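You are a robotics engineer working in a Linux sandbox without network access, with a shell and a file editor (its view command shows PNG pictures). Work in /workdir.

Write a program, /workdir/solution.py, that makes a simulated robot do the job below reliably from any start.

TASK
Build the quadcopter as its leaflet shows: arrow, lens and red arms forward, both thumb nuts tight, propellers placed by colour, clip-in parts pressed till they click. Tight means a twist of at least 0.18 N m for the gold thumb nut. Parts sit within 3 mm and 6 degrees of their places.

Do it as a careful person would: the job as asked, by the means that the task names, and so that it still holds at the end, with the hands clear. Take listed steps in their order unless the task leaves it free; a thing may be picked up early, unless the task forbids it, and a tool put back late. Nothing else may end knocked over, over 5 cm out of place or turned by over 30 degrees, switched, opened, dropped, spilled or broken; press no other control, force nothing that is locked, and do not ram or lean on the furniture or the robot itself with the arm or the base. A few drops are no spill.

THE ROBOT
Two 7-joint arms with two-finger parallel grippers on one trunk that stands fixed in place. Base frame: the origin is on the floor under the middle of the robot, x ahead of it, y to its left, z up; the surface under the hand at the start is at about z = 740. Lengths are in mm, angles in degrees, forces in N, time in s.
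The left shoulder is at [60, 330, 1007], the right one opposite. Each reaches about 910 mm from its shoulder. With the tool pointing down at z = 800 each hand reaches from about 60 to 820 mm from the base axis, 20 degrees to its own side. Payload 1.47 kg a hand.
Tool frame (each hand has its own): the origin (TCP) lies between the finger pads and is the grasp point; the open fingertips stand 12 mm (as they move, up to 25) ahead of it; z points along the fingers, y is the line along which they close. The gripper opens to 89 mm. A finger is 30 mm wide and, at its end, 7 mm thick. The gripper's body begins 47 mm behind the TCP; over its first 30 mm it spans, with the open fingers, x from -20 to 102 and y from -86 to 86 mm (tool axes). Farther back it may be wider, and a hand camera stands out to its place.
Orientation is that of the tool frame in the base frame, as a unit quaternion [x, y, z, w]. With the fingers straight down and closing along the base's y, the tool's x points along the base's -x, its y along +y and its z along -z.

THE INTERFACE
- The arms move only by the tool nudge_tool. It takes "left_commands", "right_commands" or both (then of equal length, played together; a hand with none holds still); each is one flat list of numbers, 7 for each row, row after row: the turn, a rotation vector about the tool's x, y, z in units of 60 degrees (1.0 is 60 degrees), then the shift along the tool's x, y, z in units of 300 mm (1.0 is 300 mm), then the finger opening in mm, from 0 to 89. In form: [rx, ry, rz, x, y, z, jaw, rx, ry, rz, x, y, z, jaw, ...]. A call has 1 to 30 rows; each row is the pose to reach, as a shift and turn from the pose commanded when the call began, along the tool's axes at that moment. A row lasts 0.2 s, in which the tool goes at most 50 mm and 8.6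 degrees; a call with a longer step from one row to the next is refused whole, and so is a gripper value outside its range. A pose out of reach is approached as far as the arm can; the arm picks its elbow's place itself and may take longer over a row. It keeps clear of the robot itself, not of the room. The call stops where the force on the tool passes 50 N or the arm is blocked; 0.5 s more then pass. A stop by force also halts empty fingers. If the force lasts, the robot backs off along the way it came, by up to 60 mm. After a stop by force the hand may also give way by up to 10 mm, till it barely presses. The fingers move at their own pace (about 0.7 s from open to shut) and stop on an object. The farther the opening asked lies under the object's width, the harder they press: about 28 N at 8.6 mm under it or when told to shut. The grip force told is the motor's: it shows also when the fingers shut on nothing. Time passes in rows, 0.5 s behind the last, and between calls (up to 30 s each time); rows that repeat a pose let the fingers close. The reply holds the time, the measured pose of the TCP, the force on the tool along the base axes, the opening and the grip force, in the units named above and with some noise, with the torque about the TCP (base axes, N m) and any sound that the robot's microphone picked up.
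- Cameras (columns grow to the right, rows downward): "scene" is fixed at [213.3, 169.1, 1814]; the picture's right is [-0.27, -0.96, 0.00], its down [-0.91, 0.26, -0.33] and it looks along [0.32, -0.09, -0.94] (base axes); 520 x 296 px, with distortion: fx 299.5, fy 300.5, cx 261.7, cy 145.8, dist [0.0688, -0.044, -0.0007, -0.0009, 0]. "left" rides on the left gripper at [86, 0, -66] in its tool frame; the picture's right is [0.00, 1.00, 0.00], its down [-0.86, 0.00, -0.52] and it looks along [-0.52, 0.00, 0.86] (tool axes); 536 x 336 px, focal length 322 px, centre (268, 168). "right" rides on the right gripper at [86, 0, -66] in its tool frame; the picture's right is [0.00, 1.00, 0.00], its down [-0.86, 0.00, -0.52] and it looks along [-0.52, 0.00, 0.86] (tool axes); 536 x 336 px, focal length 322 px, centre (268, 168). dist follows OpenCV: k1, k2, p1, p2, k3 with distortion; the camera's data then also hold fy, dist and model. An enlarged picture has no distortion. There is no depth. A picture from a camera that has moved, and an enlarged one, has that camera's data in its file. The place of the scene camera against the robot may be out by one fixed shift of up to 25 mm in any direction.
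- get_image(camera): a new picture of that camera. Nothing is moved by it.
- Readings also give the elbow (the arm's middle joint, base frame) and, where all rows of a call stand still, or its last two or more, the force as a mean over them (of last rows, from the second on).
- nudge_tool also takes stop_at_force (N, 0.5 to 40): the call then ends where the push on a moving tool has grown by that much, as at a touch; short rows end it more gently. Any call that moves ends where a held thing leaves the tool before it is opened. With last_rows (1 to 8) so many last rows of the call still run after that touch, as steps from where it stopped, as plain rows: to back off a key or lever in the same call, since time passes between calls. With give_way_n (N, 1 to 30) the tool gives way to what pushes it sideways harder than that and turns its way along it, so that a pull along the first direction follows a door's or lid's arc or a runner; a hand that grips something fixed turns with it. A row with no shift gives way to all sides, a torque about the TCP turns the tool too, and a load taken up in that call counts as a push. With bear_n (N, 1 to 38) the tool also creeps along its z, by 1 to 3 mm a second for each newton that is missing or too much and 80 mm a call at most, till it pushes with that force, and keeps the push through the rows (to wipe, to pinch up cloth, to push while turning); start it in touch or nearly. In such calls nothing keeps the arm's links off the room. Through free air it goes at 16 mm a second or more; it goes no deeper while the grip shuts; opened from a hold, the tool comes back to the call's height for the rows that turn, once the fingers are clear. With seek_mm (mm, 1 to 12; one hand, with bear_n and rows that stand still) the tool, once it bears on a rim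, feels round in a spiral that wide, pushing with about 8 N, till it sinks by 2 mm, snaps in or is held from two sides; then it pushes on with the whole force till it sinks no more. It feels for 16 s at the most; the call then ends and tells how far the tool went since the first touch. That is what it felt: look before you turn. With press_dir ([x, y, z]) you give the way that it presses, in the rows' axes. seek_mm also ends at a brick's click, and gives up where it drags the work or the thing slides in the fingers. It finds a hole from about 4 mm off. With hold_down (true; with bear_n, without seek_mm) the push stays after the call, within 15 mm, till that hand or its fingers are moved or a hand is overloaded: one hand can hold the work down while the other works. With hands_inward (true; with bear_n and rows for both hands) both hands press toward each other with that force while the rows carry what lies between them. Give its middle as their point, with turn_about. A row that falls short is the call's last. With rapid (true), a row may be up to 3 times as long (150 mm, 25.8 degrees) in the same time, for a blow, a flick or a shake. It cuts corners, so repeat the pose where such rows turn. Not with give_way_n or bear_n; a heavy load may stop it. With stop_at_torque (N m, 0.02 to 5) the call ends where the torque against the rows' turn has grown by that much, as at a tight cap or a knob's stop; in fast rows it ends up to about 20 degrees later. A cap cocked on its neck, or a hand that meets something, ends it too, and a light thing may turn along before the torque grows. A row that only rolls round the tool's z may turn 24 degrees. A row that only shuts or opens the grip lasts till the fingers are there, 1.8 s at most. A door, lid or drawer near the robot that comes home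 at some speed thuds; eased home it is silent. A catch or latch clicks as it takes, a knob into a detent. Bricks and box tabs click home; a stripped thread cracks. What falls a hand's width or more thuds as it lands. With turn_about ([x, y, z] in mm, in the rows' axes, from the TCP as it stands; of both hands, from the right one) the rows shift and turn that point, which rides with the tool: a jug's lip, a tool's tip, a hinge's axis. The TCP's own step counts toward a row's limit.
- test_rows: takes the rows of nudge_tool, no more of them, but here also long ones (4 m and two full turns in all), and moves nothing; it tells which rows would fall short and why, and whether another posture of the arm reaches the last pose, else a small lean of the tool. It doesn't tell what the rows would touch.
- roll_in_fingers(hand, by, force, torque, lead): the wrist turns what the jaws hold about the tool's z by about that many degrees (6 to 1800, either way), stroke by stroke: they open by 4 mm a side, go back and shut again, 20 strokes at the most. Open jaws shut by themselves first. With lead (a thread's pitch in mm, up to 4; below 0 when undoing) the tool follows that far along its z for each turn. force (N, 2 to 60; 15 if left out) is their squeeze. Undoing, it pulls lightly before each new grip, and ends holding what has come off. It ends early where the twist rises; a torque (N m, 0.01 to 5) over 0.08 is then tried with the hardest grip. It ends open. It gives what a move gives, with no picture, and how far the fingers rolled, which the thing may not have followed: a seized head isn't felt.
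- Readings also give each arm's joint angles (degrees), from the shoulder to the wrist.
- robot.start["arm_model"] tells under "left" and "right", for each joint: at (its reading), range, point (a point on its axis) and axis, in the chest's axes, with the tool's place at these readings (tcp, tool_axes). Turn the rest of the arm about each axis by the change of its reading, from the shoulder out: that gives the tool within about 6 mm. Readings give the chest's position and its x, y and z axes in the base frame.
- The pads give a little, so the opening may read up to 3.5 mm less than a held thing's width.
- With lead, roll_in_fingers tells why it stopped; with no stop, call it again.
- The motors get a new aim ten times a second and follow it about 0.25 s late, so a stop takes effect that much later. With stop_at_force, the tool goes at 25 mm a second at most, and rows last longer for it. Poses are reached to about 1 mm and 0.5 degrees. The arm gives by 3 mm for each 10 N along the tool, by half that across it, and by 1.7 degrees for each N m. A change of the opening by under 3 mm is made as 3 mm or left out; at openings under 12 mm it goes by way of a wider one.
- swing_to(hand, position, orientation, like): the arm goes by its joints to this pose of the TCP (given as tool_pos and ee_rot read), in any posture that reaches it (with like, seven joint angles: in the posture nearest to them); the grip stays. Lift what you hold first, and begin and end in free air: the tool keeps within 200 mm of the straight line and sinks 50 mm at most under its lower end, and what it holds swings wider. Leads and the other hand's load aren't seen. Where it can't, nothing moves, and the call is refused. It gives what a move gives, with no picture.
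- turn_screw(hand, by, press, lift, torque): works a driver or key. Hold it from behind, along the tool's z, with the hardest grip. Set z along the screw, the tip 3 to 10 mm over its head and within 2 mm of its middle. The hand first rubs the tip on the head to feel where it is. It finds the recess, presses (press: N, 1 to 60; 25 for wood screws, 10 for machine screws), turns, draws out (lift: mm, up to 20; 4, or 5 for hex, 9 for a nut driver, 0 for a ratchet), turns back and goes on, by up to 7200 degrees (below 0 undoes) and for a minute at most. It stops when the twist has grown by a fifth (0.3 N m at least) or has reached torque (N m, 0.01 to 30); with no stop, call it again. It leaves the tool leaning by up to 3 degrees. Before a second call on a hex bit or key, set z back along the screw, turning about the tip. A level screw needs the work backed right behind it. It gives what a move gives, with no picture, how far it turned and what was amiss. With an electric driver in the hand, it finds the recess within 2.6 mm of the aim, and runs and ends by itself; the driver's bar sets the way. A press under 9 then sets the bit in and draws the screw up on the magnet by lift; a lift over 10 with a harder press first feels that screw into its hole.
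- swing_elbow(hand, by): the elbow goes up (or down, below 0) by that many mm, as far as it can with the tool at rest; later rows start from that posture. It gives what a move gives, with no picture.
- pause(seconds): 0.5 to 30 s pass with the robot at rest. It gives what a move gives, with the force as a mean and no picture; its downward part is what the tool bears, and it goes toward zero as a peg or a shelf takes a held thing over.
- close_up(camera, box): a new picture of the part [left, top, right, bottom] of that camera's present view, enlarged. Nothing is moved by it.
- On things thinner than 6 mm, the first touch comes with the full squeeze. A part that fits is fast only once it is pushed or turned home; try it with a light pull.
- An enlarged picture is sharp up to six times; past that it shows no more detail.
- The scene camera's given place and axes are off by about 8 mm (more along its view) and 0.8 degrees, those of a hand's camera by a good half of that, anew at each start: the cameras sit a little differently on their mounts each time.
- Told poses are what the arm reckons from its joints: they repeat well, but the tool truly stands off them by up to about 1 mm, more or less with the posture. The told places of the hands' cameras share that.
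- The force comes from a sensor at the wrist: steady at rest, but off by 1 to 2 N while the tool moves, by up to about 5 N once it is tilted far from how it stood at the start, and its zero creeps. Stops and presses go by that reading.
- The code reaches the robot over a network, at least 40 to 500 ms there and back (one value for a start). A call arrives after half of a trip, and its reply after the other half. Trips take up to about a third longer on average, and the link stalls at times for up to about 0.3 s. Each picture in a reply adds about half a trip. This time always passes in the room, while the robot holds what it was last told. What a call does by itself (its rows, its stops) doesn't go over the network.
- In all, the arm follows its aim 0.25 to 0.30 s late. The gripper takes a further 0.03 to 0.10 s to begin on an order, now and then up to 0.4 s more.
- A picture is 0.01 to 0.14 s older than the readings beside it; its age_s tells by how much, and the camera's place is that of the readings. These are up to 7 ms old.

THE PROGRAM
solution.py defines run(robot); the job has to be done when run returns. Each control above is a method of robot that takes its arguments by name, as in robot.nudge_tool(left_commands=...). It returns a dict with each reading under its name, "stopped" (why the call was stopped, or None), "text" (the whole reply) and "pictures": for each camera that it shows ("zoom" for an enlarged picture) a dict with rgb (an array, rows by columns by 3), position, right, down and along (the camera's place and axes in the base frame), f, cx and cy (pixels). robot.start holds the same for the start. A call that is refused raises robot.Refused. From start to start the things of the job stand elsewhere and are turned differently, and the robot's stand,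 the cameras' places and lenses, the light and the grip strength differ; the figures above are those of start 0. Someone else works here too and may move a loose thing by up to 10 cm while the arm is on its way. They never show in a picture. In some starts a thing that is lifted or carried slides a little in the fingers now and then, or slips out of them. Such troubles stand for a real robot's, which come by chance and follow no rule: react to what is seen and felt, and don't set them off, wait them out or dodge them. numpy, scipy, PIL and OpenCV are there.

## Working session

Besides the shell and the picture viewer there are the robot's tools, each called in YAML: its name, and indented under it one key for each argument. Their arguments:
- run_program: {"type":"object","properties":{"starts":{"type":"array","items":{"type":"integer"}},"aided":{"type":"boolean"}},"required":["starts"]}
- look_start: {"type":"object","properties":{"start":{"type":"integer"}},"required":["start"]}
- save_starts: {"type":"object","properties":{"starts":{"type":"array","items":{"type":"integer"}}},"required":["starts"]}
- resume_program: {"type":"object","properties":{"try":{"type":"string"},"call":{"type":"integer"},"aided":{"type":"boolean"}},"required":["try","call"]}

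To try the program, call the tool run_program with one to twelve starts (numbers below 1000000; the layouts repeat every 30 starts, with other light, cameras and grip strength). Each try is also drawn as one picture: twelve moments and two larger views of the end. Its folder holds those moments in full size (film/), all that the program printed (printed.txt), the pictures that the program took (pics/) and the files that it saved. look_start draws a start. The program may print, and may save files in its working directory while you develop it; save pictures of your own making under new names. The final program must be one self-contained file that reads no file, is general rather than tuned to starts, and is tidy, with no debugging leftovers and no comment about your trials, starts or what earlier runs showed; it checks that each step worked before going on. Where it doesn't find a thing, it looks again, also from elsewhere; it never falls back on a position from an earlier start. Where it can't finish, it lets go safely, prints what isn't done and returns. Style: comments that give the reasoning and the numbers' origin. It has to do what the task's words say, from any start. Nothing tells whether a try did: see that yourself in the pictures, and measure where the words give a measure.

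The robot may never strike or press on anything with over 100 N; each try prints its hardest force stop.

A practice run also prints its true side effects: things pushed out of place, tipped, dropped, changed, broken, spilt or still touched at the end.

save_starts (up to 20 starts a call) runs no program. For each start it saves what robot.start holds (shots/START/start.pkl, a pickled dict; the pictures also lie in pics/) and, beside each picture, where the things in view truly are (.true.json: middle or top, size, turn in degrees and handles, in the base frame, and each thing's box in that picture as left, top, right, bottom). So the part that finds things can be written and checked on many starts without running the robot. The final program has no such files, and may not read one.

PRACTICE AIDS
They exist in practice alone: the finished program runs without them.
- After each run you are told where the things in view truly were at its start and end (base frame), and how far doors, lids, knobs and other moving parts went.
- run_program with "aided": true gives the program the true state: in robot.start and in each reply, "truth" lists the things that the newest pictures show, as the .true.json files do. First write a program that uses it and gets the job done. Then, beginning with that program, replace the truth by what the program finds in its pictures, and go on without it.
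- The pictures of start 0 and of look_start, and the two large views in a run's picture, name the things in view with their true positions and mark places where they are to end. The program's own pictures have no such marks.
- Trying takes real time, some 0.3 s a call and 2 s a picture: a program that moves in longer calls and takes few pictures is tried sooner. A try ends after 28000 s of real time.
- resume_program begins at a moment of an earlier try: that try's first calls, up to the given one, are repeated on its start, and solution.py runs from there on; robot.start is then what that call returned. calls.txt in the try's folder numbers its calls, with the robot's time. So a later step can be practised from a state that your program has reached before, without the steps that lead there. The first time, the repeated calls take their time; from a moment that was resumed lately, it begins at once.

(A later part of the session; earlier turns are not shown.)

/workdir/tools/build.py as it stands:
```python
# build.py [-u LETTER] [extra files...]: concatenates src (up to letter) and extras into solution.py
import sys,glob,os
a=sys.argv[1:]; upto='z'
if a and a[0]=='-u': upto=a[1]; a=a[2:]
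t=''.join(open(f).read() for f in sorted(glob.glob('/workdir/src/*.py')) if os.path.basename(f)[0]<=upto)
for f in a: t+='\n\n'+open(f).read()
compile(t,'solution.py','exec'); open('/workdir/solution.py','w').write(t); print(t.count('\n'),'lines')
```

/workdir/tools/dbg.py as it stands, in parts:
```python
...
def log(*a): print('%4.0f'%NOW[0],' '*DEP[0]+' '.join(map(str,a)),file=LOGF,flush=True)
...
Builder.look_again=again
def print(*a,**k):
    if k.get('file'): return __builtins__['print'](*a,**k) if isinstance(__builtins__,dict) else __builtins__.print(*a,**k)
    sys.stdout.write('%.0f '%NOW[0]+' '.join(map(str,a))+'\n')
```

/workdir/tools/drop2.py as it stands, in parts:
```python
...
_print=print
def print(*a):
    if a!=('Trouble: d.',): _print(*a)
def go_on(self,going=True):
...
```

run_program:
  starts: [211,213,215,216]

```text
start 211: the program ran to its end; ended at 0 s after 0 calls; force stops 0; side effects: none; picture: runs/034_start211/film.png
truly, at the start (base frame, mm): quadcopter hub plate middle [576.0, -80.0, 764.0], turned -178.0 degrees; red motor arm middle [444.0, 153.0, 779.0], turned 106.0 degrees; red motor arm middle [552.0, 183.0, 779.0], turned 106.0 degrees; white motor arm middle [498.0, 168.0, 779.0], turned 106.0 degrees; white motor arm middle [606.0, 198.0, 779.0], turned 106.0 degrees; top plate middle [682.0, 319.0, 754.0], turned -88.0 degrees; orange push-on propeller middle [507.0, -375.0, 761.0], turned 0.0 degrees; green push-on propeller middle [607.0, -375.0, 761.0], turned 0.0 degrees; orange push-on propeller middle [686.0, -266.0, 747.0], turned -95.0 degrees; green push-on propeller middle [553.0, -331.0, 757.0], turned -180.0 degrees; flight controller middle [407.0, -44.0, 748.0], turned -32.0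 degrees; gold thumb nut middle [712.0, -377.0, 759.0], turned 90.0 degrees; gold thumb nut middle [712.0, -435.0, 759.0], turned 90.0 degrees; clip-in battery middle [913.0, -321.0, 753.0], turned 35.0 degrees; nose camera middle [331.0, -325.0, 755.0], turned -61.0 degrees; gps mast middle [857.0, -472.0, 762.0], turned -167.0 degrees
truly, at the end (base frame, mm): quadcopter hub plate middle [576.0, -80.0, 764.0], turned -178.0 degrees; red motor arm middle [444.0, 153.0, 779.0], turned 106.0 degrees; red motor arm middle [552.0, 183.0, 779.0], turned 106.0 degrees; white motor arm middle [498.0, 168.0, 779.0], turned 106.0 degrees; white motor arm middle [606.0, 198.0, 779.0], turned 106.0 degrees; top plate middle [682.0, 319.0, 754.0], turned -88.0 degrees; orange push-on propeller middle [507.0, -375.0, 761.0], turned 0.0 degrees; green push-on propeller middle [607.0, -375.0, 761.0], turned 0.0 degrees; orange push-on propeller middle [686.0, -266.0, 747.0], turned -95.0 degrees; green push-on propeller middle [553.0, -331.0, 757.0], turned -180.0 degrees; flight controller middle [407.0, -44.0, 748.0], turned -32.0 degrees; gold thumb nut middle [712.0, -377.0, 759.0], turned 90.0 degrees; gold thumb nut middle [712.0, -435.0, 759.0], turned 90.0 degrees; clip-in battery middle [913.0, -321.0, 753.0], turned 35.0 degrees; nose camera middle [331.0, -325.0, 755.0], turned -61.0 degrees; gps mast middle [857.0, -472.0, 762.0], turned -167.0 degrees
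0 Trouble: print() got an unexpected keyword argument 'file'.
0 Trouble: print() got an unexpected keyword argument 'file'.
0 Trouble: print() got an unexpected keyword argument 'file'.
0 Trouble: print() got an unexpected keyword argument 'file'.
0 Trouble: print() got an unexpected keyword argument 'file'.
0 Trouble: print() got an unexpected keyword argument 'file'.
0 Trouble: print() got an unexpected keyword argument 'file'.
0 Trouble: print() got an unexpected keyword argument 'file'.
0 Trouble: print() got an unexpected keyword argument 'file'.
0 Trouble: print() got an unexpected keyword argument 'file'.
0 Trouble: print() got an unexpected keyword argument 'file'.
0 Trouble: print() got an unexpected keyword argument 'file'.
0 Trouble: print() got an unexpected keyword argument 'file'.
0 Trouble: print() got an unexpected keyword argument 'file'.
0 Trouble: print() got an unexpected keyword argument 'file'.
0 Trouble: print() got an unexpected keyword argument 'file'.
0 Trouble: print() got an unexpected keyword argument 'file'.
0 Trouble: print() got an unexpected keyword argument 'file'.
0 FAILED flight controller
0 Trouble: print() got an unexpected keyword argument 'file'.
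0 Trouble: print() got an unexpected keyword argument 'file'.
0 Trouble: print() got an unexpected keyword argument 'file'.
0 Trouble: print() got an unexpected keyword argument 'file'.
0 Trouble: print() got an unexpected keyword argument 'file'.
0 Trouble: print() got an unexpected keyword argument 'file'.
0 Trouble: print() got an unexpected keyword argument 'file'.
0 Trouble: print() got an unexpected keyword argument 'file'.
0 Trouble: print() got an unexpected keyword argument 'file'.
0 Trouble: print() got an unexpected keyword argument 'file'.
0 Trouble: print() got an unexpected keyword argument 'file'.
0 Trouble: print() got an unexpected keyword argument 'file'.
0 Not done: flight controller, front right arm, front left arm, rear left arm, rear right arm, top plate, front thumb nut, rear thumb nut, battery, GPS mast, nose camera, front right propeller, rear left propeller, front left propeller, rear right propeller.

start 213: the program ran to its end; ended at 0 s after 0 calls; force stops 0; side effects: none; picture: runs/034_start213/film.png
truly, at the start (base frame, mm): quadcopter hub plate middle [622.0, 68.0, 764.0], turned -20.0 degrees; red motor arm middle [484.0, 324.0, 766.0], turned 97.0 degrees; red motor arm middle [686.0, 400.0, 779.0], turned 95.0 degrees; white motor arm middle [600.0, 224.0, 766.0], turned 2.0 degrees; white motor arm middle [741.0, 405.0, 779.0], turned 95.0 degrees; top plate middle [849.0, 452.0, 763.0], turned 20.0 degrees; orange push-on propeller middle [427.0, -184.0, 747.0], turned 44.0 degrees; green push-on propeller middle [607.0, -225.0, 761.0], turned 0.0 degrees; orange push-on propeller middle [657.0, -225.0, 761.0], turned 0.0 degrees; green push-on propeller middle [557.0, -225.0, 761.0], turned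 0.0 degrees; flight controller middle [760.0, -397.0, 748.0], turned -77.0 degrees; gold thumb nut middle [721.0, -222.0, 759.0], turned 147.0 degrees; gold thumb nut middle [712.0, -285.0, 759.0], turned 90.0 degrees; clip-in battery middle [489.0, -281.0, 761.0], turned -100.0 degrees; nose camera middle [739.0, -106.0, 754.0], turned -34.0 degrees; gps mast middle [894.0, -214.0, 762.0], turned 70.0 degrees
truly, at the end (base frame, mm): quadcopter hub plate middle [622.0, 68.0, 764.0], turned -20.0 degrees; red motor arm middle [484.0, 324.0, 766.0], turned 97.0 degrees; red motor arm middle [686.0, 400.0, 779.0], turned 95.0 degrees; white motor arm middle [600.0, 224.0, 766.0], turned 2.0 degrees; white motor arm middle [741.0, 405.0, 779.0], turned 95.0 degrees; top plate middle [849.0, 452.0, 763.0], turned 20.0 degrees; orange push-on propeller middle [427.0, -184.0, 747.0], turned 44.0 degrees; green push-on propeller middle [607.0, -225.0, 761.0], turned 0.0 degrees; orange push-on propeller middle [657.0, -225.0, 761.0], turned 0.0 degrees; green push-on propeller middle [557.0, -225.0, 761.0], turned 0.0 degrees; flight controller middle [760.0, -397.0, 748.0], turned -77.0 degrees; gold thumb nut middle [721.0, -222.0, 759.0], turned 147.0 degrees; gold thumb nut middle [712.0, -285.0, 759.0], turned 90.0 degrees; clip-in battery middle [489.0, -281.0, 761.0], turned -100.0 degrees; nose camera middle [739.0, -106.0, 754.0], turned -34.0 degrees; gps mast middle [894.0, -214.0, 762.0], turned 70.0 degrees
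0 Trouble: print() got an unexpected keyword argument 'file'.
0 Trouble: print() got an unexpected keyword argument 'file'.
0 Trouble: print() got an unexpected keyword argument 'file'.
0 Trouble: print() got an unexpected keyword argument 'file'.
0 Trouble: print() got an unexpected keyword argument 'file'.
0 Trouble: print() got an unexpected keyword argument 'file'.
0 Trouble: print() got an unexpected keyword argument 'file'.
0 Trouble: print() got an unexpected keyword argument 'file'.
0 Trouble: print() got an unexpected keyword argument 'file'.
0 Trouble: print() got an unexpected keyword argument 'file'.
0 Trouble: print() got an unexpected keyword argument 'file'.
0 Trouble: print() got an unexpected keyword argument 'file'.
0 Trouble: print() got an unexpected keyword argument 'file'.
0 Trouble: print() got an unexpected keyword argument 'file'.
0 Trouble: print() got an unexpected keyword argument 'file'.
0 Trouble: print() got an unexpected keyword argument 'file'.
0 Trouble: print() got an unexpected keyword argument 'file'.
0 Trouble: print() got an unexpected keyword argument 'file'.
0 FAILED flight controller
0 Trouble: print() got an unexpected keyword argument 'file'.
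0 Trouble: print() got an unexpected keyword argument 'file'.
0 Trouble: print() got an unexpected keyword argument 'file'.
0 Trouble: print() got an unexpected keyword argument 'file'.
0 Trouble: print() got an unexpected keyword argument 'file'.
0 Trouble: print() got an unexpected keyword argument 'file'.
0 Trouble: print() got an unexpected keyword argument 'file'.
0 Trouble: print() got an unexpected keyword argument 'file'.
0 Trouble: print() got an unexpected keyword argument 'file'.
0 Trouble: print() got an unexpected keyword argument 'file'.
0 Trouble: print() got an unexpected keyword argument 'file'.
0 Trouble: print() got an unexpected keyword argument 'file'.
0 Not done: flight controller, front right arm, front left arm, rear left arm, rear right arm, top plate, front thumb nut, rear thumb nut, battery, GPS mast, nose camera, front right propeller, rear left propeller, front left propeller, rear right propeller.

start 215: the program ran to its end; ended at 0 s after 0 calls; force stops 0; side effects: none; picture: runs/034_start215/film.png
truly, at the start (base frame, mm): quadcopter hub plate middle [559.0, 141.0, 764.0], turned 1.0 degrees; red motor arm middle [352.0, 244.0, 766.0], turned 105.0 degrees; red motor arm middle [671.0, 425.0, 779.0], turned 81.0 degrees; white motor arm middle [615.0, 434.0, 779.0], turned 81.0 degrees; white motor arm middle [709.0, 349.0, 776.0], turned -97.0 degrees; top plate middle [893.0, 432.0, 757.0], turned -53.0 degrees; orange push-on propeller middle [423.0, -123.0, 747.0], turned -24.0 degrees; green push-on propeller middle [623.0, -255.0, 761.0], turned -8.0 degrees; orange push-on propeller middle [673.0, -262.0, 761.0], turned -8.0 degrees; green push-on propeller middle [561.0, -96.0, 747.0],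 turned -101.0 degrees; flight controller middle [723.0, 3.0, 748.0], turned 180.0 degrees; gold thumb nut middle [728.0, -234.0, 759.0], turned 175.0 degrees; gold thumb nut middle [719.0, -329.0, 759.0], turned 82.0 degrees; clip-in battery middle [713.0, -111.0, 753.0], turned 89.0 degrees; nose camera middle [702.0, 183.0, 755.0], turned 82.0 degrees; gps mast middle [569.0, -229.0, 770.0], turned 154.0 degrees
truly, at the end (base frame, mm): quadcopter hub plate middle [559.0, 141.0, 764.0], turned 1.0 degrees; red motor arm middle [352.0, 244.0, 766.0], turned 105.0 degrees; red motor arm middle [671.0, 425.0, 779.0], turned 81.0 degrees; white motor arm middle [615.0, 434.0, 779.0], turned 81.0 degrees; white motor arm middle [709.0, 349.0, 776.0], turned -97.0 degrees; top plate middle [893.0, 432.0, 757.0], turned -53.0 degrees; orange push-on propeller middle [423.0, -123.0, 747.0], turned -24.0 degrees; green push-on propeller middle [623.0, -255.0, 761.0], turned -8.0 degrees; orange push-on propeller middle [673.0, -262.0, 761.0], turned -8.0 degrees; green push-on propeller middle [561.0, -96.0, 747.0], turned -101.0 degrees; flight controller middle [723.0, 3.0, 748.0], turned 180.0 degrees; gold thumb nut middle [728.0, -234.0, 759.0], turned 175.0 degrees; gold thumb nut middle [719.0, -329.0, 759.0], turned 82.0 degrees; clip-in battery middle [713.0, -111.0, 753.0], turned 89.0 degrees; nose camera middle [702.0, 183.0, 755.0], turned 82.0 degrees; gps mast middle [569.0, -229.0, 770.0], turned 154.0 degrees
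0 Trouble: print() got an unexpected keyword argument 'file'.
0 Trouble: print() got an unexpected keyword argument 'file'.
0 Trouble: print() got an unexpected keyword argument 'file'.
0 Trouble: print() got an unexpected keyword argument 'file'.
0 Trouble: print() got an unexpected keyword argument 'file'.
0 Trouble: print() got an unexpected keyword argument 'file'.
0 Trouble: print() got an unexpected keyword argument 'file'.
0 Trouble: print() got an unexpected keyword argument 'file'.
0 Trouble: print() got an unexpected keyword argument 'file'.
0 Trouble: print() got an unexpected keyword argument 'file'.
0 Trouble: print() got an unexpected keyword argument 'file'.
0 Trouble: print() got an unexpected keyword argument 'file'.
0 Trouble: print() got an unexpected keyword argument 'file'.
0 Trouble: print() got an unexpected keyword argument 'file'.
0 Trouble: print() got an unexpected keyword argument 'file'.
0 Trouble: print() got an unexpected keyword argument 'file'.
0 Trouble: print() got an unexpected keyword argument 'file'.
0 Trouble: print() got an unexpected keyword argument 'file'.
0 FAILED flight controller
0 Trouble: print() got an unexpected keyword argument 'file'.
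0 Trouble: print() got an unexpected keyword argument 'file'.
0 Trouble: print() got an unexpected keyword argument 'file'.
0 Trouble: print() got an unexpected keyword argument 'file'.
0 Trouble: print() got an unexpected keyword argument 'file'.
0 Trouble: print() got an unexpected keyword argument 'file'.
0 Trouble: print() got an unexpected keyword argument 'file'.
0 Trouble: print() got an unexpected keyword argument 'file'.
0 Trouble: print() got an unexpected keyword argument 'file'.
0 Trouble: print() got an unexpected keyword argument 'file'.
0 Trouble: print() got an unexpected keyword argument 'file'.
0 Trouble: print() got an unexpected keyword argument 'file'.
0 Not done: flight controller, front right arm, front left arm, rear left arm, rear right arm, top plate, front thumb nut, rear thumb nut, battery, GPS mast, nose camera, front right propeller, rear left propeller, front left propeller, rear right propeller.

start 216: the program ran to its end; ended at 0 s after 0 calls; force stops 0; side effects: none; picture: runs/034_start216/film.png
truly, at the start (base frame, mm): quadcopter hub plate middle [575.0, -48.0, 764.0], turned -165.0 degrees; red motor arm middle [421.0, 181.0, 779.0], turned 97.0 degrees; red motor arm middle [533.0, 195.0, 779.0], turned 97.0 degrees; white motor arm middle [574.0, 328.0, 770.0], turned 85.0 degrees; white motor arm middle [582.0, 174.0, 774.0], turned -83.0 degrees; top plate middle [695.0, 300.0, 757.0], turned -169.0 degrees; orange push-on propeller middle [471.0, -339.0, 749.0], turned -132.0 degrees; green push-on propeller middle [603.0, -202.0, 747.0], turned -100.0 degrees; orange push-on propeller middle [657.0, -325.0, 761.0], turned 0.0 degrees; green push-on propeller middle [557.0, -325.0, 761.0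], turned 0.0 degrees; flight controller middle [344.0, -83.0, 748.0], turned 99.0 degrees; gold thumb nut middle [742.0, -250.0, 759.0], turned 35.0 degrees; gold thumb nut middle [712.0, -385.0, 759.0], turned 90.0 degrees; clip-in battery middle [704.0, -461.0, 753.0], turned -96.0 degrees; nose camera middle [730.0, -142.0, 755.0], turned -127.0 degrees; gps mast middle [908.0, -265.0, 762.0], turned 81.0 degrees
truly, at the end (base frame, mm): quadcopter hub plate middle [575.0, -48.0, 764.0], turned -165.0 degrees; red motor arm middle [421.0, 181.0, 779.0], turned 97.0 degrees; red motor arm middle [533.0, 195.0, 779.0], turned 97.0 degrees; white motor arm middle [574.0, 328.0, 770.0], turned 85.0 degrees; white motor arm middle [582.0, 174.0, 774.0], turned -83.0 degrees; top plate middle [695.0, 300.0, 757.0], turned -169.0 degrees; orange push-on propeller middle [471.0, -339.0, 749.0], turned -132.0 degrees; green push-on propeller middle [603.0, -202.0, 747.0], turned -100.0 degrees; orange push-on propeller middle [657.0, -325.0, 761.0], turned 0.0 degrees; green push-on propeller middle [557.0, -325.0, 761.0], turned 0.0 degrees; flight controller middle [344.0, -83.0, 748.0], turned 99.0 degrees; gold thumb nut middle [742.0, -250.0, 759.0], turned 35.0 degrees; gold thumb nut middle [712.0, -385.0, 759.0], turned 90.0 degrees; clip-in battery middle [704.0, -461.0, 753.0], turned -96.0 degrees; nose camera middle [730.0, -142.0, 755.0], turned -127.0 degrees; gps mast middle [908.0, -265.0, 762.0], turned 81.0 degrees
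0 Trouble: print() got an unexpected keyword argument 'file'.
0 Trouble: print() got an unexpected keyword argument 'file'.
0 Trouble: print() got an unexpected keyword argument 'file'.
0 Trouble: print() got an unexpected keyword argument 'file'.
0 Trouble: print() got an unexpected keyword argument 'file'.
0 Trouble: print() got an unexpected keyword argument 'file'.
0 Trouble: print() got an unexpected keyword argument 'file'.
0 Trouble: print() got an unexpected keyword argument 'file'.
0 Trouble: print() got an unexpected keyword argument 'file'.
0 Trouble: print() got an unexpected keyword argument 'file'.
0 Trouble: print() got an unexpected keyword argument 'file'.
0 Trouble: print() got an unexpected keyword argument 'file'.
0 Trouble: print() got an unexpected keyword argument 'file'.
0 Trouble: print() got an unexpected keyword argument 'file'.
0 Trouble: print() got an unexpected keyword argument 'file'.
0 Trouble: print() got an unexpected keyword argument 'file'.
0 Trouble: print() got an unexpected keyword argument 'file'.
0 Trouble: print() got an unexpected keyword argument 'file'.
0 FAILED flight controller
0 Trouble: print() got an unexpected keyword argument 'file'.
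0 Trouble: print() got an unexpected keyword argument 'file'.
0 Trouble: print() got an unexpected keyword argument 'file'.
0 Trouble: print() got an unexpected keyword argument 'file'.
0 Trouble: print() got an unexpected keyword argument 'file'.
0 Trouble: print() got an unexpected keyword argument 'file'.
0 Trouble: print() got an unexpected keyword argument 'file'.
0 Trouble: print() got an unexpected keyword argument 'file'.
0 Trouble: print() got an unexpected keyword argument 'file'.
0 Trouble: print() got an unexpected keyword argument 'file'.
0 Trouble: print() got an unexpected keyword argument 'file'.
0 Trouble: print() got an unexpected keyword argument 'file'.
0 Not done: flight controller, front right arm, front left arm, rear left arm, rear right arm, top plate, front thumb nut, rear thumb nut, battery, GPS mast, nose camera, front right propeller, rear left propeller, front left propeller, rear right propeller.
```

```bash
cd /workdir; python3 - <<'E'
s=open('tools/drop2.py').read()
s=s.replace("def print(*a):","def print(*a,**k):").replace("_print(*a)","_print(*a,**k)")
open('tools/drop2.py','w').write(s)
E
python3 tools/build.py tools/dbg.py tools/drop2.py; mkdir -p /tmp/chk; cd /tmp/chk; python3 -c "
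exec(open('/workdir/solution.py').read()); log('x'); print('ok')"
```

```text
2737 lines
0 ok
```

run_program:
  starts: [211,213,215,216]

```text
start 211: the program ran to its end; ended at 3964 s after 2137 calls; force stops 0; side effects: quad mast is still touched; picture: runs/035_start211/film.png
truly, at the start (base frame, mm): quadcopter hub plate middle [576.0, -80.0, 764.0], turned -178.0 degrees; red motor arm middle [444.0, 153.0, 779.0], turned 106.0 degrees; red motor arm middle [552.0, 183.0, 779.0], turned 106.0 degrees; white motor arm middle [498.0, 168.0, 779.0], turned 106.0 degrees; white motor arm middle [606.0, 198.0, 779.0], turned 106.0 degrees; top plate middle [682.0, 319.0, 754.0], turned -88.0 degrees; orange push-on propeller middle [507.0, -375.0, 761.0], turned 0.0 degrees; green push-on propeller middle [607.0, -375.0, 761.0], turned 0.0 degrees; orange push-on propeller middle [686.0, -266.0, 747.0], turned -95.0 degrees; green push-on propeller middle [553.0, -331.0, 757.0], turned -180.0 degrees; flight controller middle [407.0, -44.0, 748.0], turned -32.0 degrees; gold thumb nut middle [712.0, -377.0, 759.0], turned 90.0 degrees; gold thumb nut middle [712.0, -435.0, 759.0], turned 90.0 degrees; clip-in battery middle [913.0, -321.0, 753.0], turned 35.0 degrees; nose camera middle [331.0, -325.0, 755.0], turned -61.0 degrees; gps mast middle [857.0, -472.0, 762.0], turned -167.0 degrees
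truly, at the end (base frame, mm): quadcopter hub plate middle [383.0, -26.0, 764.0], turned 165.0 degrees; red motor arm middle [300.0, -75.0, 771.0], turned -148.0 degrees; red motor arm middle [432.0, -110.0, 771.0], turned -62.0 degrees; white motor arm middle [470.0, 24.0, 771.0], turned 28.0 degrees; white motor arm middle [333.0, 60.0, 771.0], turned 122.0 degrees; top plate middle [384.0, -24.0, 780.0], turned 165.0 degrees; orange push-on propeller middle [256.0, -102.0, 798.0], turned -147.0 degrees; green push-on propeller middle [457.0, -156.0, 798.0], turned 118.0 degrees; orange push-on propeller middle [515.0, 49.0, 798.0], turned 28.0 degrees; green push-on propeller middle [306.0, 104.0, 798.0], turned -58.0 degrees; flight controller middle [384.0, -24.0, 759.0], turned 165.0 degrees; gold thumb nut middle [370.0, -78.0, 793.0], turned 144.0 degrees; gold thumb nut middle [398.0, 30.0, 793.0], turned -80.0 degrees; clip-in battery middle [384.0, -24.0, 789.0], turned 165.0 degrees; nose camera middle [360.0, -116.0, 766.0], turned 166.0 degrees; gps mast middle [205.0, -72.0, 751.0], turned 122.0 degrees
885 Trouble: the thumb nut slipped out of the fingers.
2196 Trouble: no GPS mast is in sight.
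2321 Trouble: no GPS mast is in sight.
2457 Trouble: the GPS mast isn't where it was seen.
2548 Trouble: no GPS mast is in sight.
2673 Trouble: no GPS mast is in sight.
2811 Trouble: the GPS mast isn't where it was seen.
2811 FAILED GPS mast
3964 Not done: GPS mast.

start 213: the program ran to its end; ended at 4035 s after 2101 calls; force stops 0; side effects: quad mast is still touched; picture: runs/035_start213/film.png
truly, at the start (base frame, mm): quadcopter hub plate middle [622.0, 68.0, 764.0], turned -20.0 degrees; red motor arm middle [484.0, 324.0, 766.0], turned 97.0 degrees; red motor arm middle [686.0, 400.0, 779.0], turned 95.0 degrees; white motor arm middle [600.0, 224.0, 766.0], turned 2.0 degrees; white motor arm middle [741.0, 405.0, 779.0], turned 95.0 degrees; top plate middle [849.0, 452.0, 763.0], turned 20.0 degrees; orange push-on propeller middle [427.0, -184.0, 747.0], turned 44.0 degrees; green push-on propeller middle [607.0, -225.0, 761.0], turned 0.0 degrees; orange push-on propeller middle [657.0, -225.0, 761.0], turned 0.0 degrees; green push-on propeller middle [557.0, -225.0, 761.0], turned 0.0 degrees; flight controller middle [760.0, -397.0, 748.0], turned -77.0 degrees; gold thumb nut middle [721.0, -222.0, 759.0], turned 147.0 degrees; gold thumb nut middle [712.0, -285.0, 759.0], turned 90.0 degrees; clip-in battery middle [489.0, -281.0, 761.0], turned -100.0 degrees; nose camera middle [739.0, -106.0, 754.0], turned -34.0 degrees; gps mast middle [894.0, -214.0, 762.0], turned 70.0 degrees
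truly, at the end (base frame, mm): quadcopter hub plate middle [456.0, 85.0, 764.0], turned 0.0 degrees; red motor arm middle [527.0, 151.0, 771.0], turned 43.0 degrees; red motor arm middle [386.0, 152.0, 771.0], turned 136.0 degrees; white motor arm middle [385.0, 16.0, 771.0], turned -138.0 degrees; white motor arm middle [523.0, 12.0, 771.0], turned -47.0 degrees; top plate middle [456.0, 83.0, 780.0], turned 180.0 degrees; orange push-on propeller middle [565.0, 186.0, 798.0], turned 44.0 degrees; green push-on propeller middle [348.0, 188.0, 798.0], turned -43.0 degrees; orange push-on propeller middle [346.0, -19.0, 798.0], turned 42.0 degrees; green push-on propeller middle [559.0, -26.0, 798.0], turned -48.0 degrees; gold thumb nut middle [456.0, 27.0, 793.0], turned -68.0 degrees; gold thumb nut middle [456.0, 139.0, 793.0], turned 167.0 degrees; clip-in battery middle [456.0, 83.0, 789.0], turned 180.0 degrees; nose camera middle [456.0, 178.0, 766.0], turned 0.0 degrees; gps mast middle [194.0, 87.0, 710.0], turned 101.0 degrees; spares box right front ear middle [386.0, -734.0, 741.0], turned to -0.0 degrees (shut 90.0, open 0.0)
truly, parts that move: spares box right front ear turns from 90 (shut) to 0 (open) degrees: -0 at the start, -0 to -0 on the way, -0 at the end
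880 Trouble: the top plate slipped out of the fingers.
1006 Trouble: the fingers didn't close on the top plate as they should.
1572 Trouble: the thumb nut slipped out of the fingers.
2706 Trouble: the fingers can't get at the GPS mast.
2741 Trouble: the GPS mast isn't where it was seen.
2857 Trouble: the GPS mast isn't where it was seen.
3003 Trouble: the right hand didn't get where it was sent.
3048 Trouble: the fingers didn't close on the GPS mast as they should.
3121 Trouble: the fingers can't get at the GPS mast.
3154 Trouble: the fingers can't get at the GPS mast.
3154 FAILED GPS mast
3967 Trouble: the green propeller slipped out of the fingers.
4035 Not done: GPS mast.

start 215: the program ran to its end; ended at 6023 s after 2869 calls; force stops 1, the hardest at 50 N; side effects: quad mast is still touched; picture: runs/035_start215/film.png
truly, at the start (base frame, mm): quadcopter hub plate middle [559.0, 141.0, 764.0], turned 1.0 degrees; red motor arm middle [352.0, 244.0, 766.0], turned 105.0 degrees; red motor arm middle [671.0, 425.0, 779.0], turned 81.0 degrees; white motor arm middle [615.0, 434.0, 779.0], turned 81.0 degrees; white motor arm middle [709.0, 349.0, 776.0], turned -97.0 degrees; top plate middle [893.0, 432.0, 757.0], turned -53.0 degrees; orange push-on propeller middle [423.0, -123.0, 747.0], turned -24.0 degrees; green push-on propeller middle [623.0, -255.0, 761.0], turned -8.0 degrees; orange push-on propeller middle [673.0, -262.0, 761.0], turned -8.0 degrees; green push-on propeller middle [561.0, -96.0, 747.0], turned -101.0 degrees; flight controller middle [723.0, 3.0, 748.0], turned 180.0 degrees; gold thumb nut middle [728.0, -234.0, 759.0], turned 175.0 degrees; gold thumb nut middle [719.0, -329.0, 759.0], turned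 82.0 degrees; clip-in battery middle [713.0, -111.0, 753.0], turned 89.0 degrees; nose camera middle [702.0, 183.0, 755.0], turned 82.0 degrees; gps mast middle [569.0, -229.0, 770.0], turned 154.0 degrees
truly, at the end (base frame, mm): quadcopter hub plate middle [335.0, -9.0, 764.0], turned -4.0 degrees; red motor arm middle [411.0, 50.0, 771.0], turned 38.0 degrees; red motor arm middle [272.0, 63.0, 771.0], turned 130.0 degrees; white motor arm middle [262.0, -78.0, 771.0], turned -136.0 degrees; white motor arm middle [397.0, -88.0, 771.0], turned -52.0 degrees; top plate middle [389.0, 35.0, 780.0], turned 156.0 degrees; orange push-on propeller middle [432.0, 57.0, 783.0], turned 15.0 degrees; green push-on propeller middle [623.0, -256.0, 763.0], turned -80.0 degrees; orange push-on propeller middle [673.0, -263.0, 761.0], turned -7.0 degrees; green push-on propeller middle [561.0, -96.0, 747.0], turned -101.0 degrees; flight controller middle [335.0, -12.0, 759.0], turned -4.0 degrees; gold thumb nut middle [390.0, 37.0, 788.0], turned 70.0 degrees; gold thumb nut middle [390.0, 218.0, 751.0], turned -48.0 degrees; clip-in battery middle [563.0, -292.0, 763.0], turned -149.0 degrees; nose camera middle [378.0, -10.0, 791.0], turned -21.0 degrees; gps mast middle [205.0, -87.0, 751.0], turned 157.0 degrees
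 turned over between the fingers.
3685 Trouble: the GPS mast isn't where it was seen.
3816 Trouble: the fingers can't get at the GPS mast.
3859 Trouble: the GPS mast isn't where it was seen.
3987 Trouble: the fingers can't get at the GPS mast.
3987 FAILED GPS mast
4355 Trouble: the quadcopter comes up with the nose camera.
4576 Trouble: no nose camera is in sight.
4684 Trouble: no nose camera is in sight.
4821 Trouble: the fingers didn't close on the nose camera as they should.
4892 Trouble: the fingers can't get at the nose camera.
4892 FAILED nose camera
4956 Trouble: the fingers didn't close on the nose camera as they should.
5134 Trouble: the fingers didn't close on the orange propeller as they should.
5180 Trouble: the fingers didn't close on the orange propeller as they should.
5236 Trouble: the fingers didn't close on the orange propeller as they should.
5284 Trouble: the fingers didn't close on the orange propeller as they should.
5284 FAILED front right propeller
5314 Trouble: the fingers didn't close on the orange propeller as they should.
5363 Trouble: the fingers didn't close on the orange propeller as they should.
5416 Trouble: the fingers didn't close on the orange propeller as they should.
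5460 Trouble: the fingers didn't close on the orange propeller as they should.
5512 Trouble: the fingers didn't close on the orange propeller as they should.
5512 FAILED rear left propeller
5540 Trouble: the fingers didn't close on the orange propeller as they should.
5594 Trouble: the fingers didn't close on the orange propeller as they should.
5641 Trouble: the fingers didn't close on the orange propeller as they should.
5695 Trouble: the fingers didn't close on the orange propeller as they should.
5743 Trouble: the fingers didn't close on the orange propeller as they should.
5796 Trouble: the fingers didn't close on the orange propeller as they should.
5796 FAILED front left propeller
5821 Trouble: the fingers didn't close on the orange propeller as they should.
5870 Trouble: the fingers didn't close on the orange propeller as they should.
5921 Trouble: the fingers didn't close on the orange propeller as they should.
5973 Trouble: the fingers didn't close on the orange propeller as they should.
6020 Trouble: the fingers didn't close on the orange propeller as they should.
6020 FAILED rear right propeller
6023 Not done: rear thumb nut, battery, GPS mast, nose camera, front right propeller, rear left propeller, front left propeller, rear right propeller.

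start 216: the program ran to its end; ended at 4218 s after 1974 calls; force stops 0; side effects: none; picture: runs/035_start216/film.png
truly, at the start (base frame, mm): quadcopter hub plate middle [575.0, -48.0, 764.0], turned -165.0 degrees; red motor arm middle [421.0, 181.0, 779.0], turned 97.0 degrees; red motor arm middle [533.0, 195.0, 779.0], turned 97.0 degrees; white motor arm middle [574.0, 328.0, 770.0], turned 85.0 degrees; white motor arm middle [582.0, 174.0, 774.0], turned -83.0 degrees; top plate middle [695.0, 300.0, 757.0], turned -169.0 degrees; orange push-on propeller middle [471.0, -339.0, 749.0], turned -132.0 degrees; green push-on propeller middle [603.0, -202.0, 747.0], turned -100.0 degrees; orange push-on propeller middle [657.0, -325.0, 761.0], turned 0.0 degrees; green push-on propeller middle [557.0, -325.0, 761.0], turned 0.0 degrees; flight controller middle [344.0, -83.0, 748.0], turned 99.0 degrees; gold thumb nut middle [742.0, -250.0, 759.0], turned 35.0 degrees; gold thumb nut middle [712.0, -385.0, 759.0], turned 90.0 degrees; clip-in battery middle [704.0, -461.0, 753.0], turned -96.0 degrees; nose camera middle [730.0, -142.0, 755.0], turned -127.0 degrees; gps mast middle [908.0, -265.0, 762.0], turned 81.0 degrees
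truly, at the end (base frame, mm): quadcopter hub plate middle [440.0, -64.0, 764.0], turned -166.0 degrees; red motor arm middle [390.0, -147.0, 771.0], turned -120.0 degrees; red motor arm middle [524.0, -113.0, 771.0], turned -32.0 degrees; white motor arm middle [356.0, -11.0, 771.0], turned 148.0 degrees; white motor arm middle [492.0, 22.0, 771.0], turned 56.0 degrees; top plate middle [440.0, -62.0, 780.0], turned -166.0 degrees; orange push-on propeller middle [521.0, 65.0, 798.0], turned -123.0 degrees; green push-on propeller middle [568.0, -140.0, 798.0], turned 148.0 degrees; orange push-on propeller middle [364.0, -192.0, 798.0], turned 59.0 degrees; green push-on propeller middle [311.0, 17.0, 798.0], turned -31.0 degrees; gold thumb nut middle [426.0, -7.0, 793.0], turned 142.0 degrees; gold thumb nut middle [453.0, -116.0, 793.0], turned 157.0 degrees; clip-in battery middle [440.0, -62.0, 789.0], turned -166.0 degrees; nose camera middle [463.0, -154.0, 766.0], turned -166.0 degrees; gps mast middle [469.0, 47.0, 762.0], turned -16.0 degrees; ball bearing middle [527.0, 570.0, 761.0], turned 90.0 degrees
truly, parts that move: spares box right front ear turns from 90 (shut) to 0 (open) degrees: -0 at the start, -0 to -0 on the way, -0 at the end
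494 Trouble: the white arm isn't where it was seen.
601 Trouble: no white arm is in sight.
2130 Trouble: the fingers didn't close on the battery as they should.
2420 Trouble: the fingers can't get at the GPS mast.
2512 Trouble: the fingers can't get at the GPS mast.
2604 Trouble: the fingers can't get at the GPS mast.
2694 Trouble: the fingers can't get at the GPS mast.
2784 Trouble: the fingers can't get at the GPS mast.
2873 Trouble: the fingers can't get at the GPS mast.
2960 Trouble: the fingers can't get at the GPS mast.
2960 FAILED GPS mast
4217 Not done: GPS mast.
```

```bash
cd /workdir; ls; wc -l src/*.py; ls runs | tail -20
```

```text
pics
runs
shots
solution.py
src
start0
tools
view
   189 src/a_geometry.py
   221 src/b_parts.py
   379 src/c_vision.py
   235 src/d_motion.py
   255 src/e_bench.py
   448 src/f_plans.py
   376 src/g_handling.py
   475 src/h_job.py
  2578 total
031_start203
031_start206
031_start207
032_start208
032_start209
032_start211
032_start212
032_start213
032_start214
032_start215
032_start216
033_start211
034_start211
034_start213
034_start215
034_start216
035_start211
035_start213
035_start215
035_start216
```

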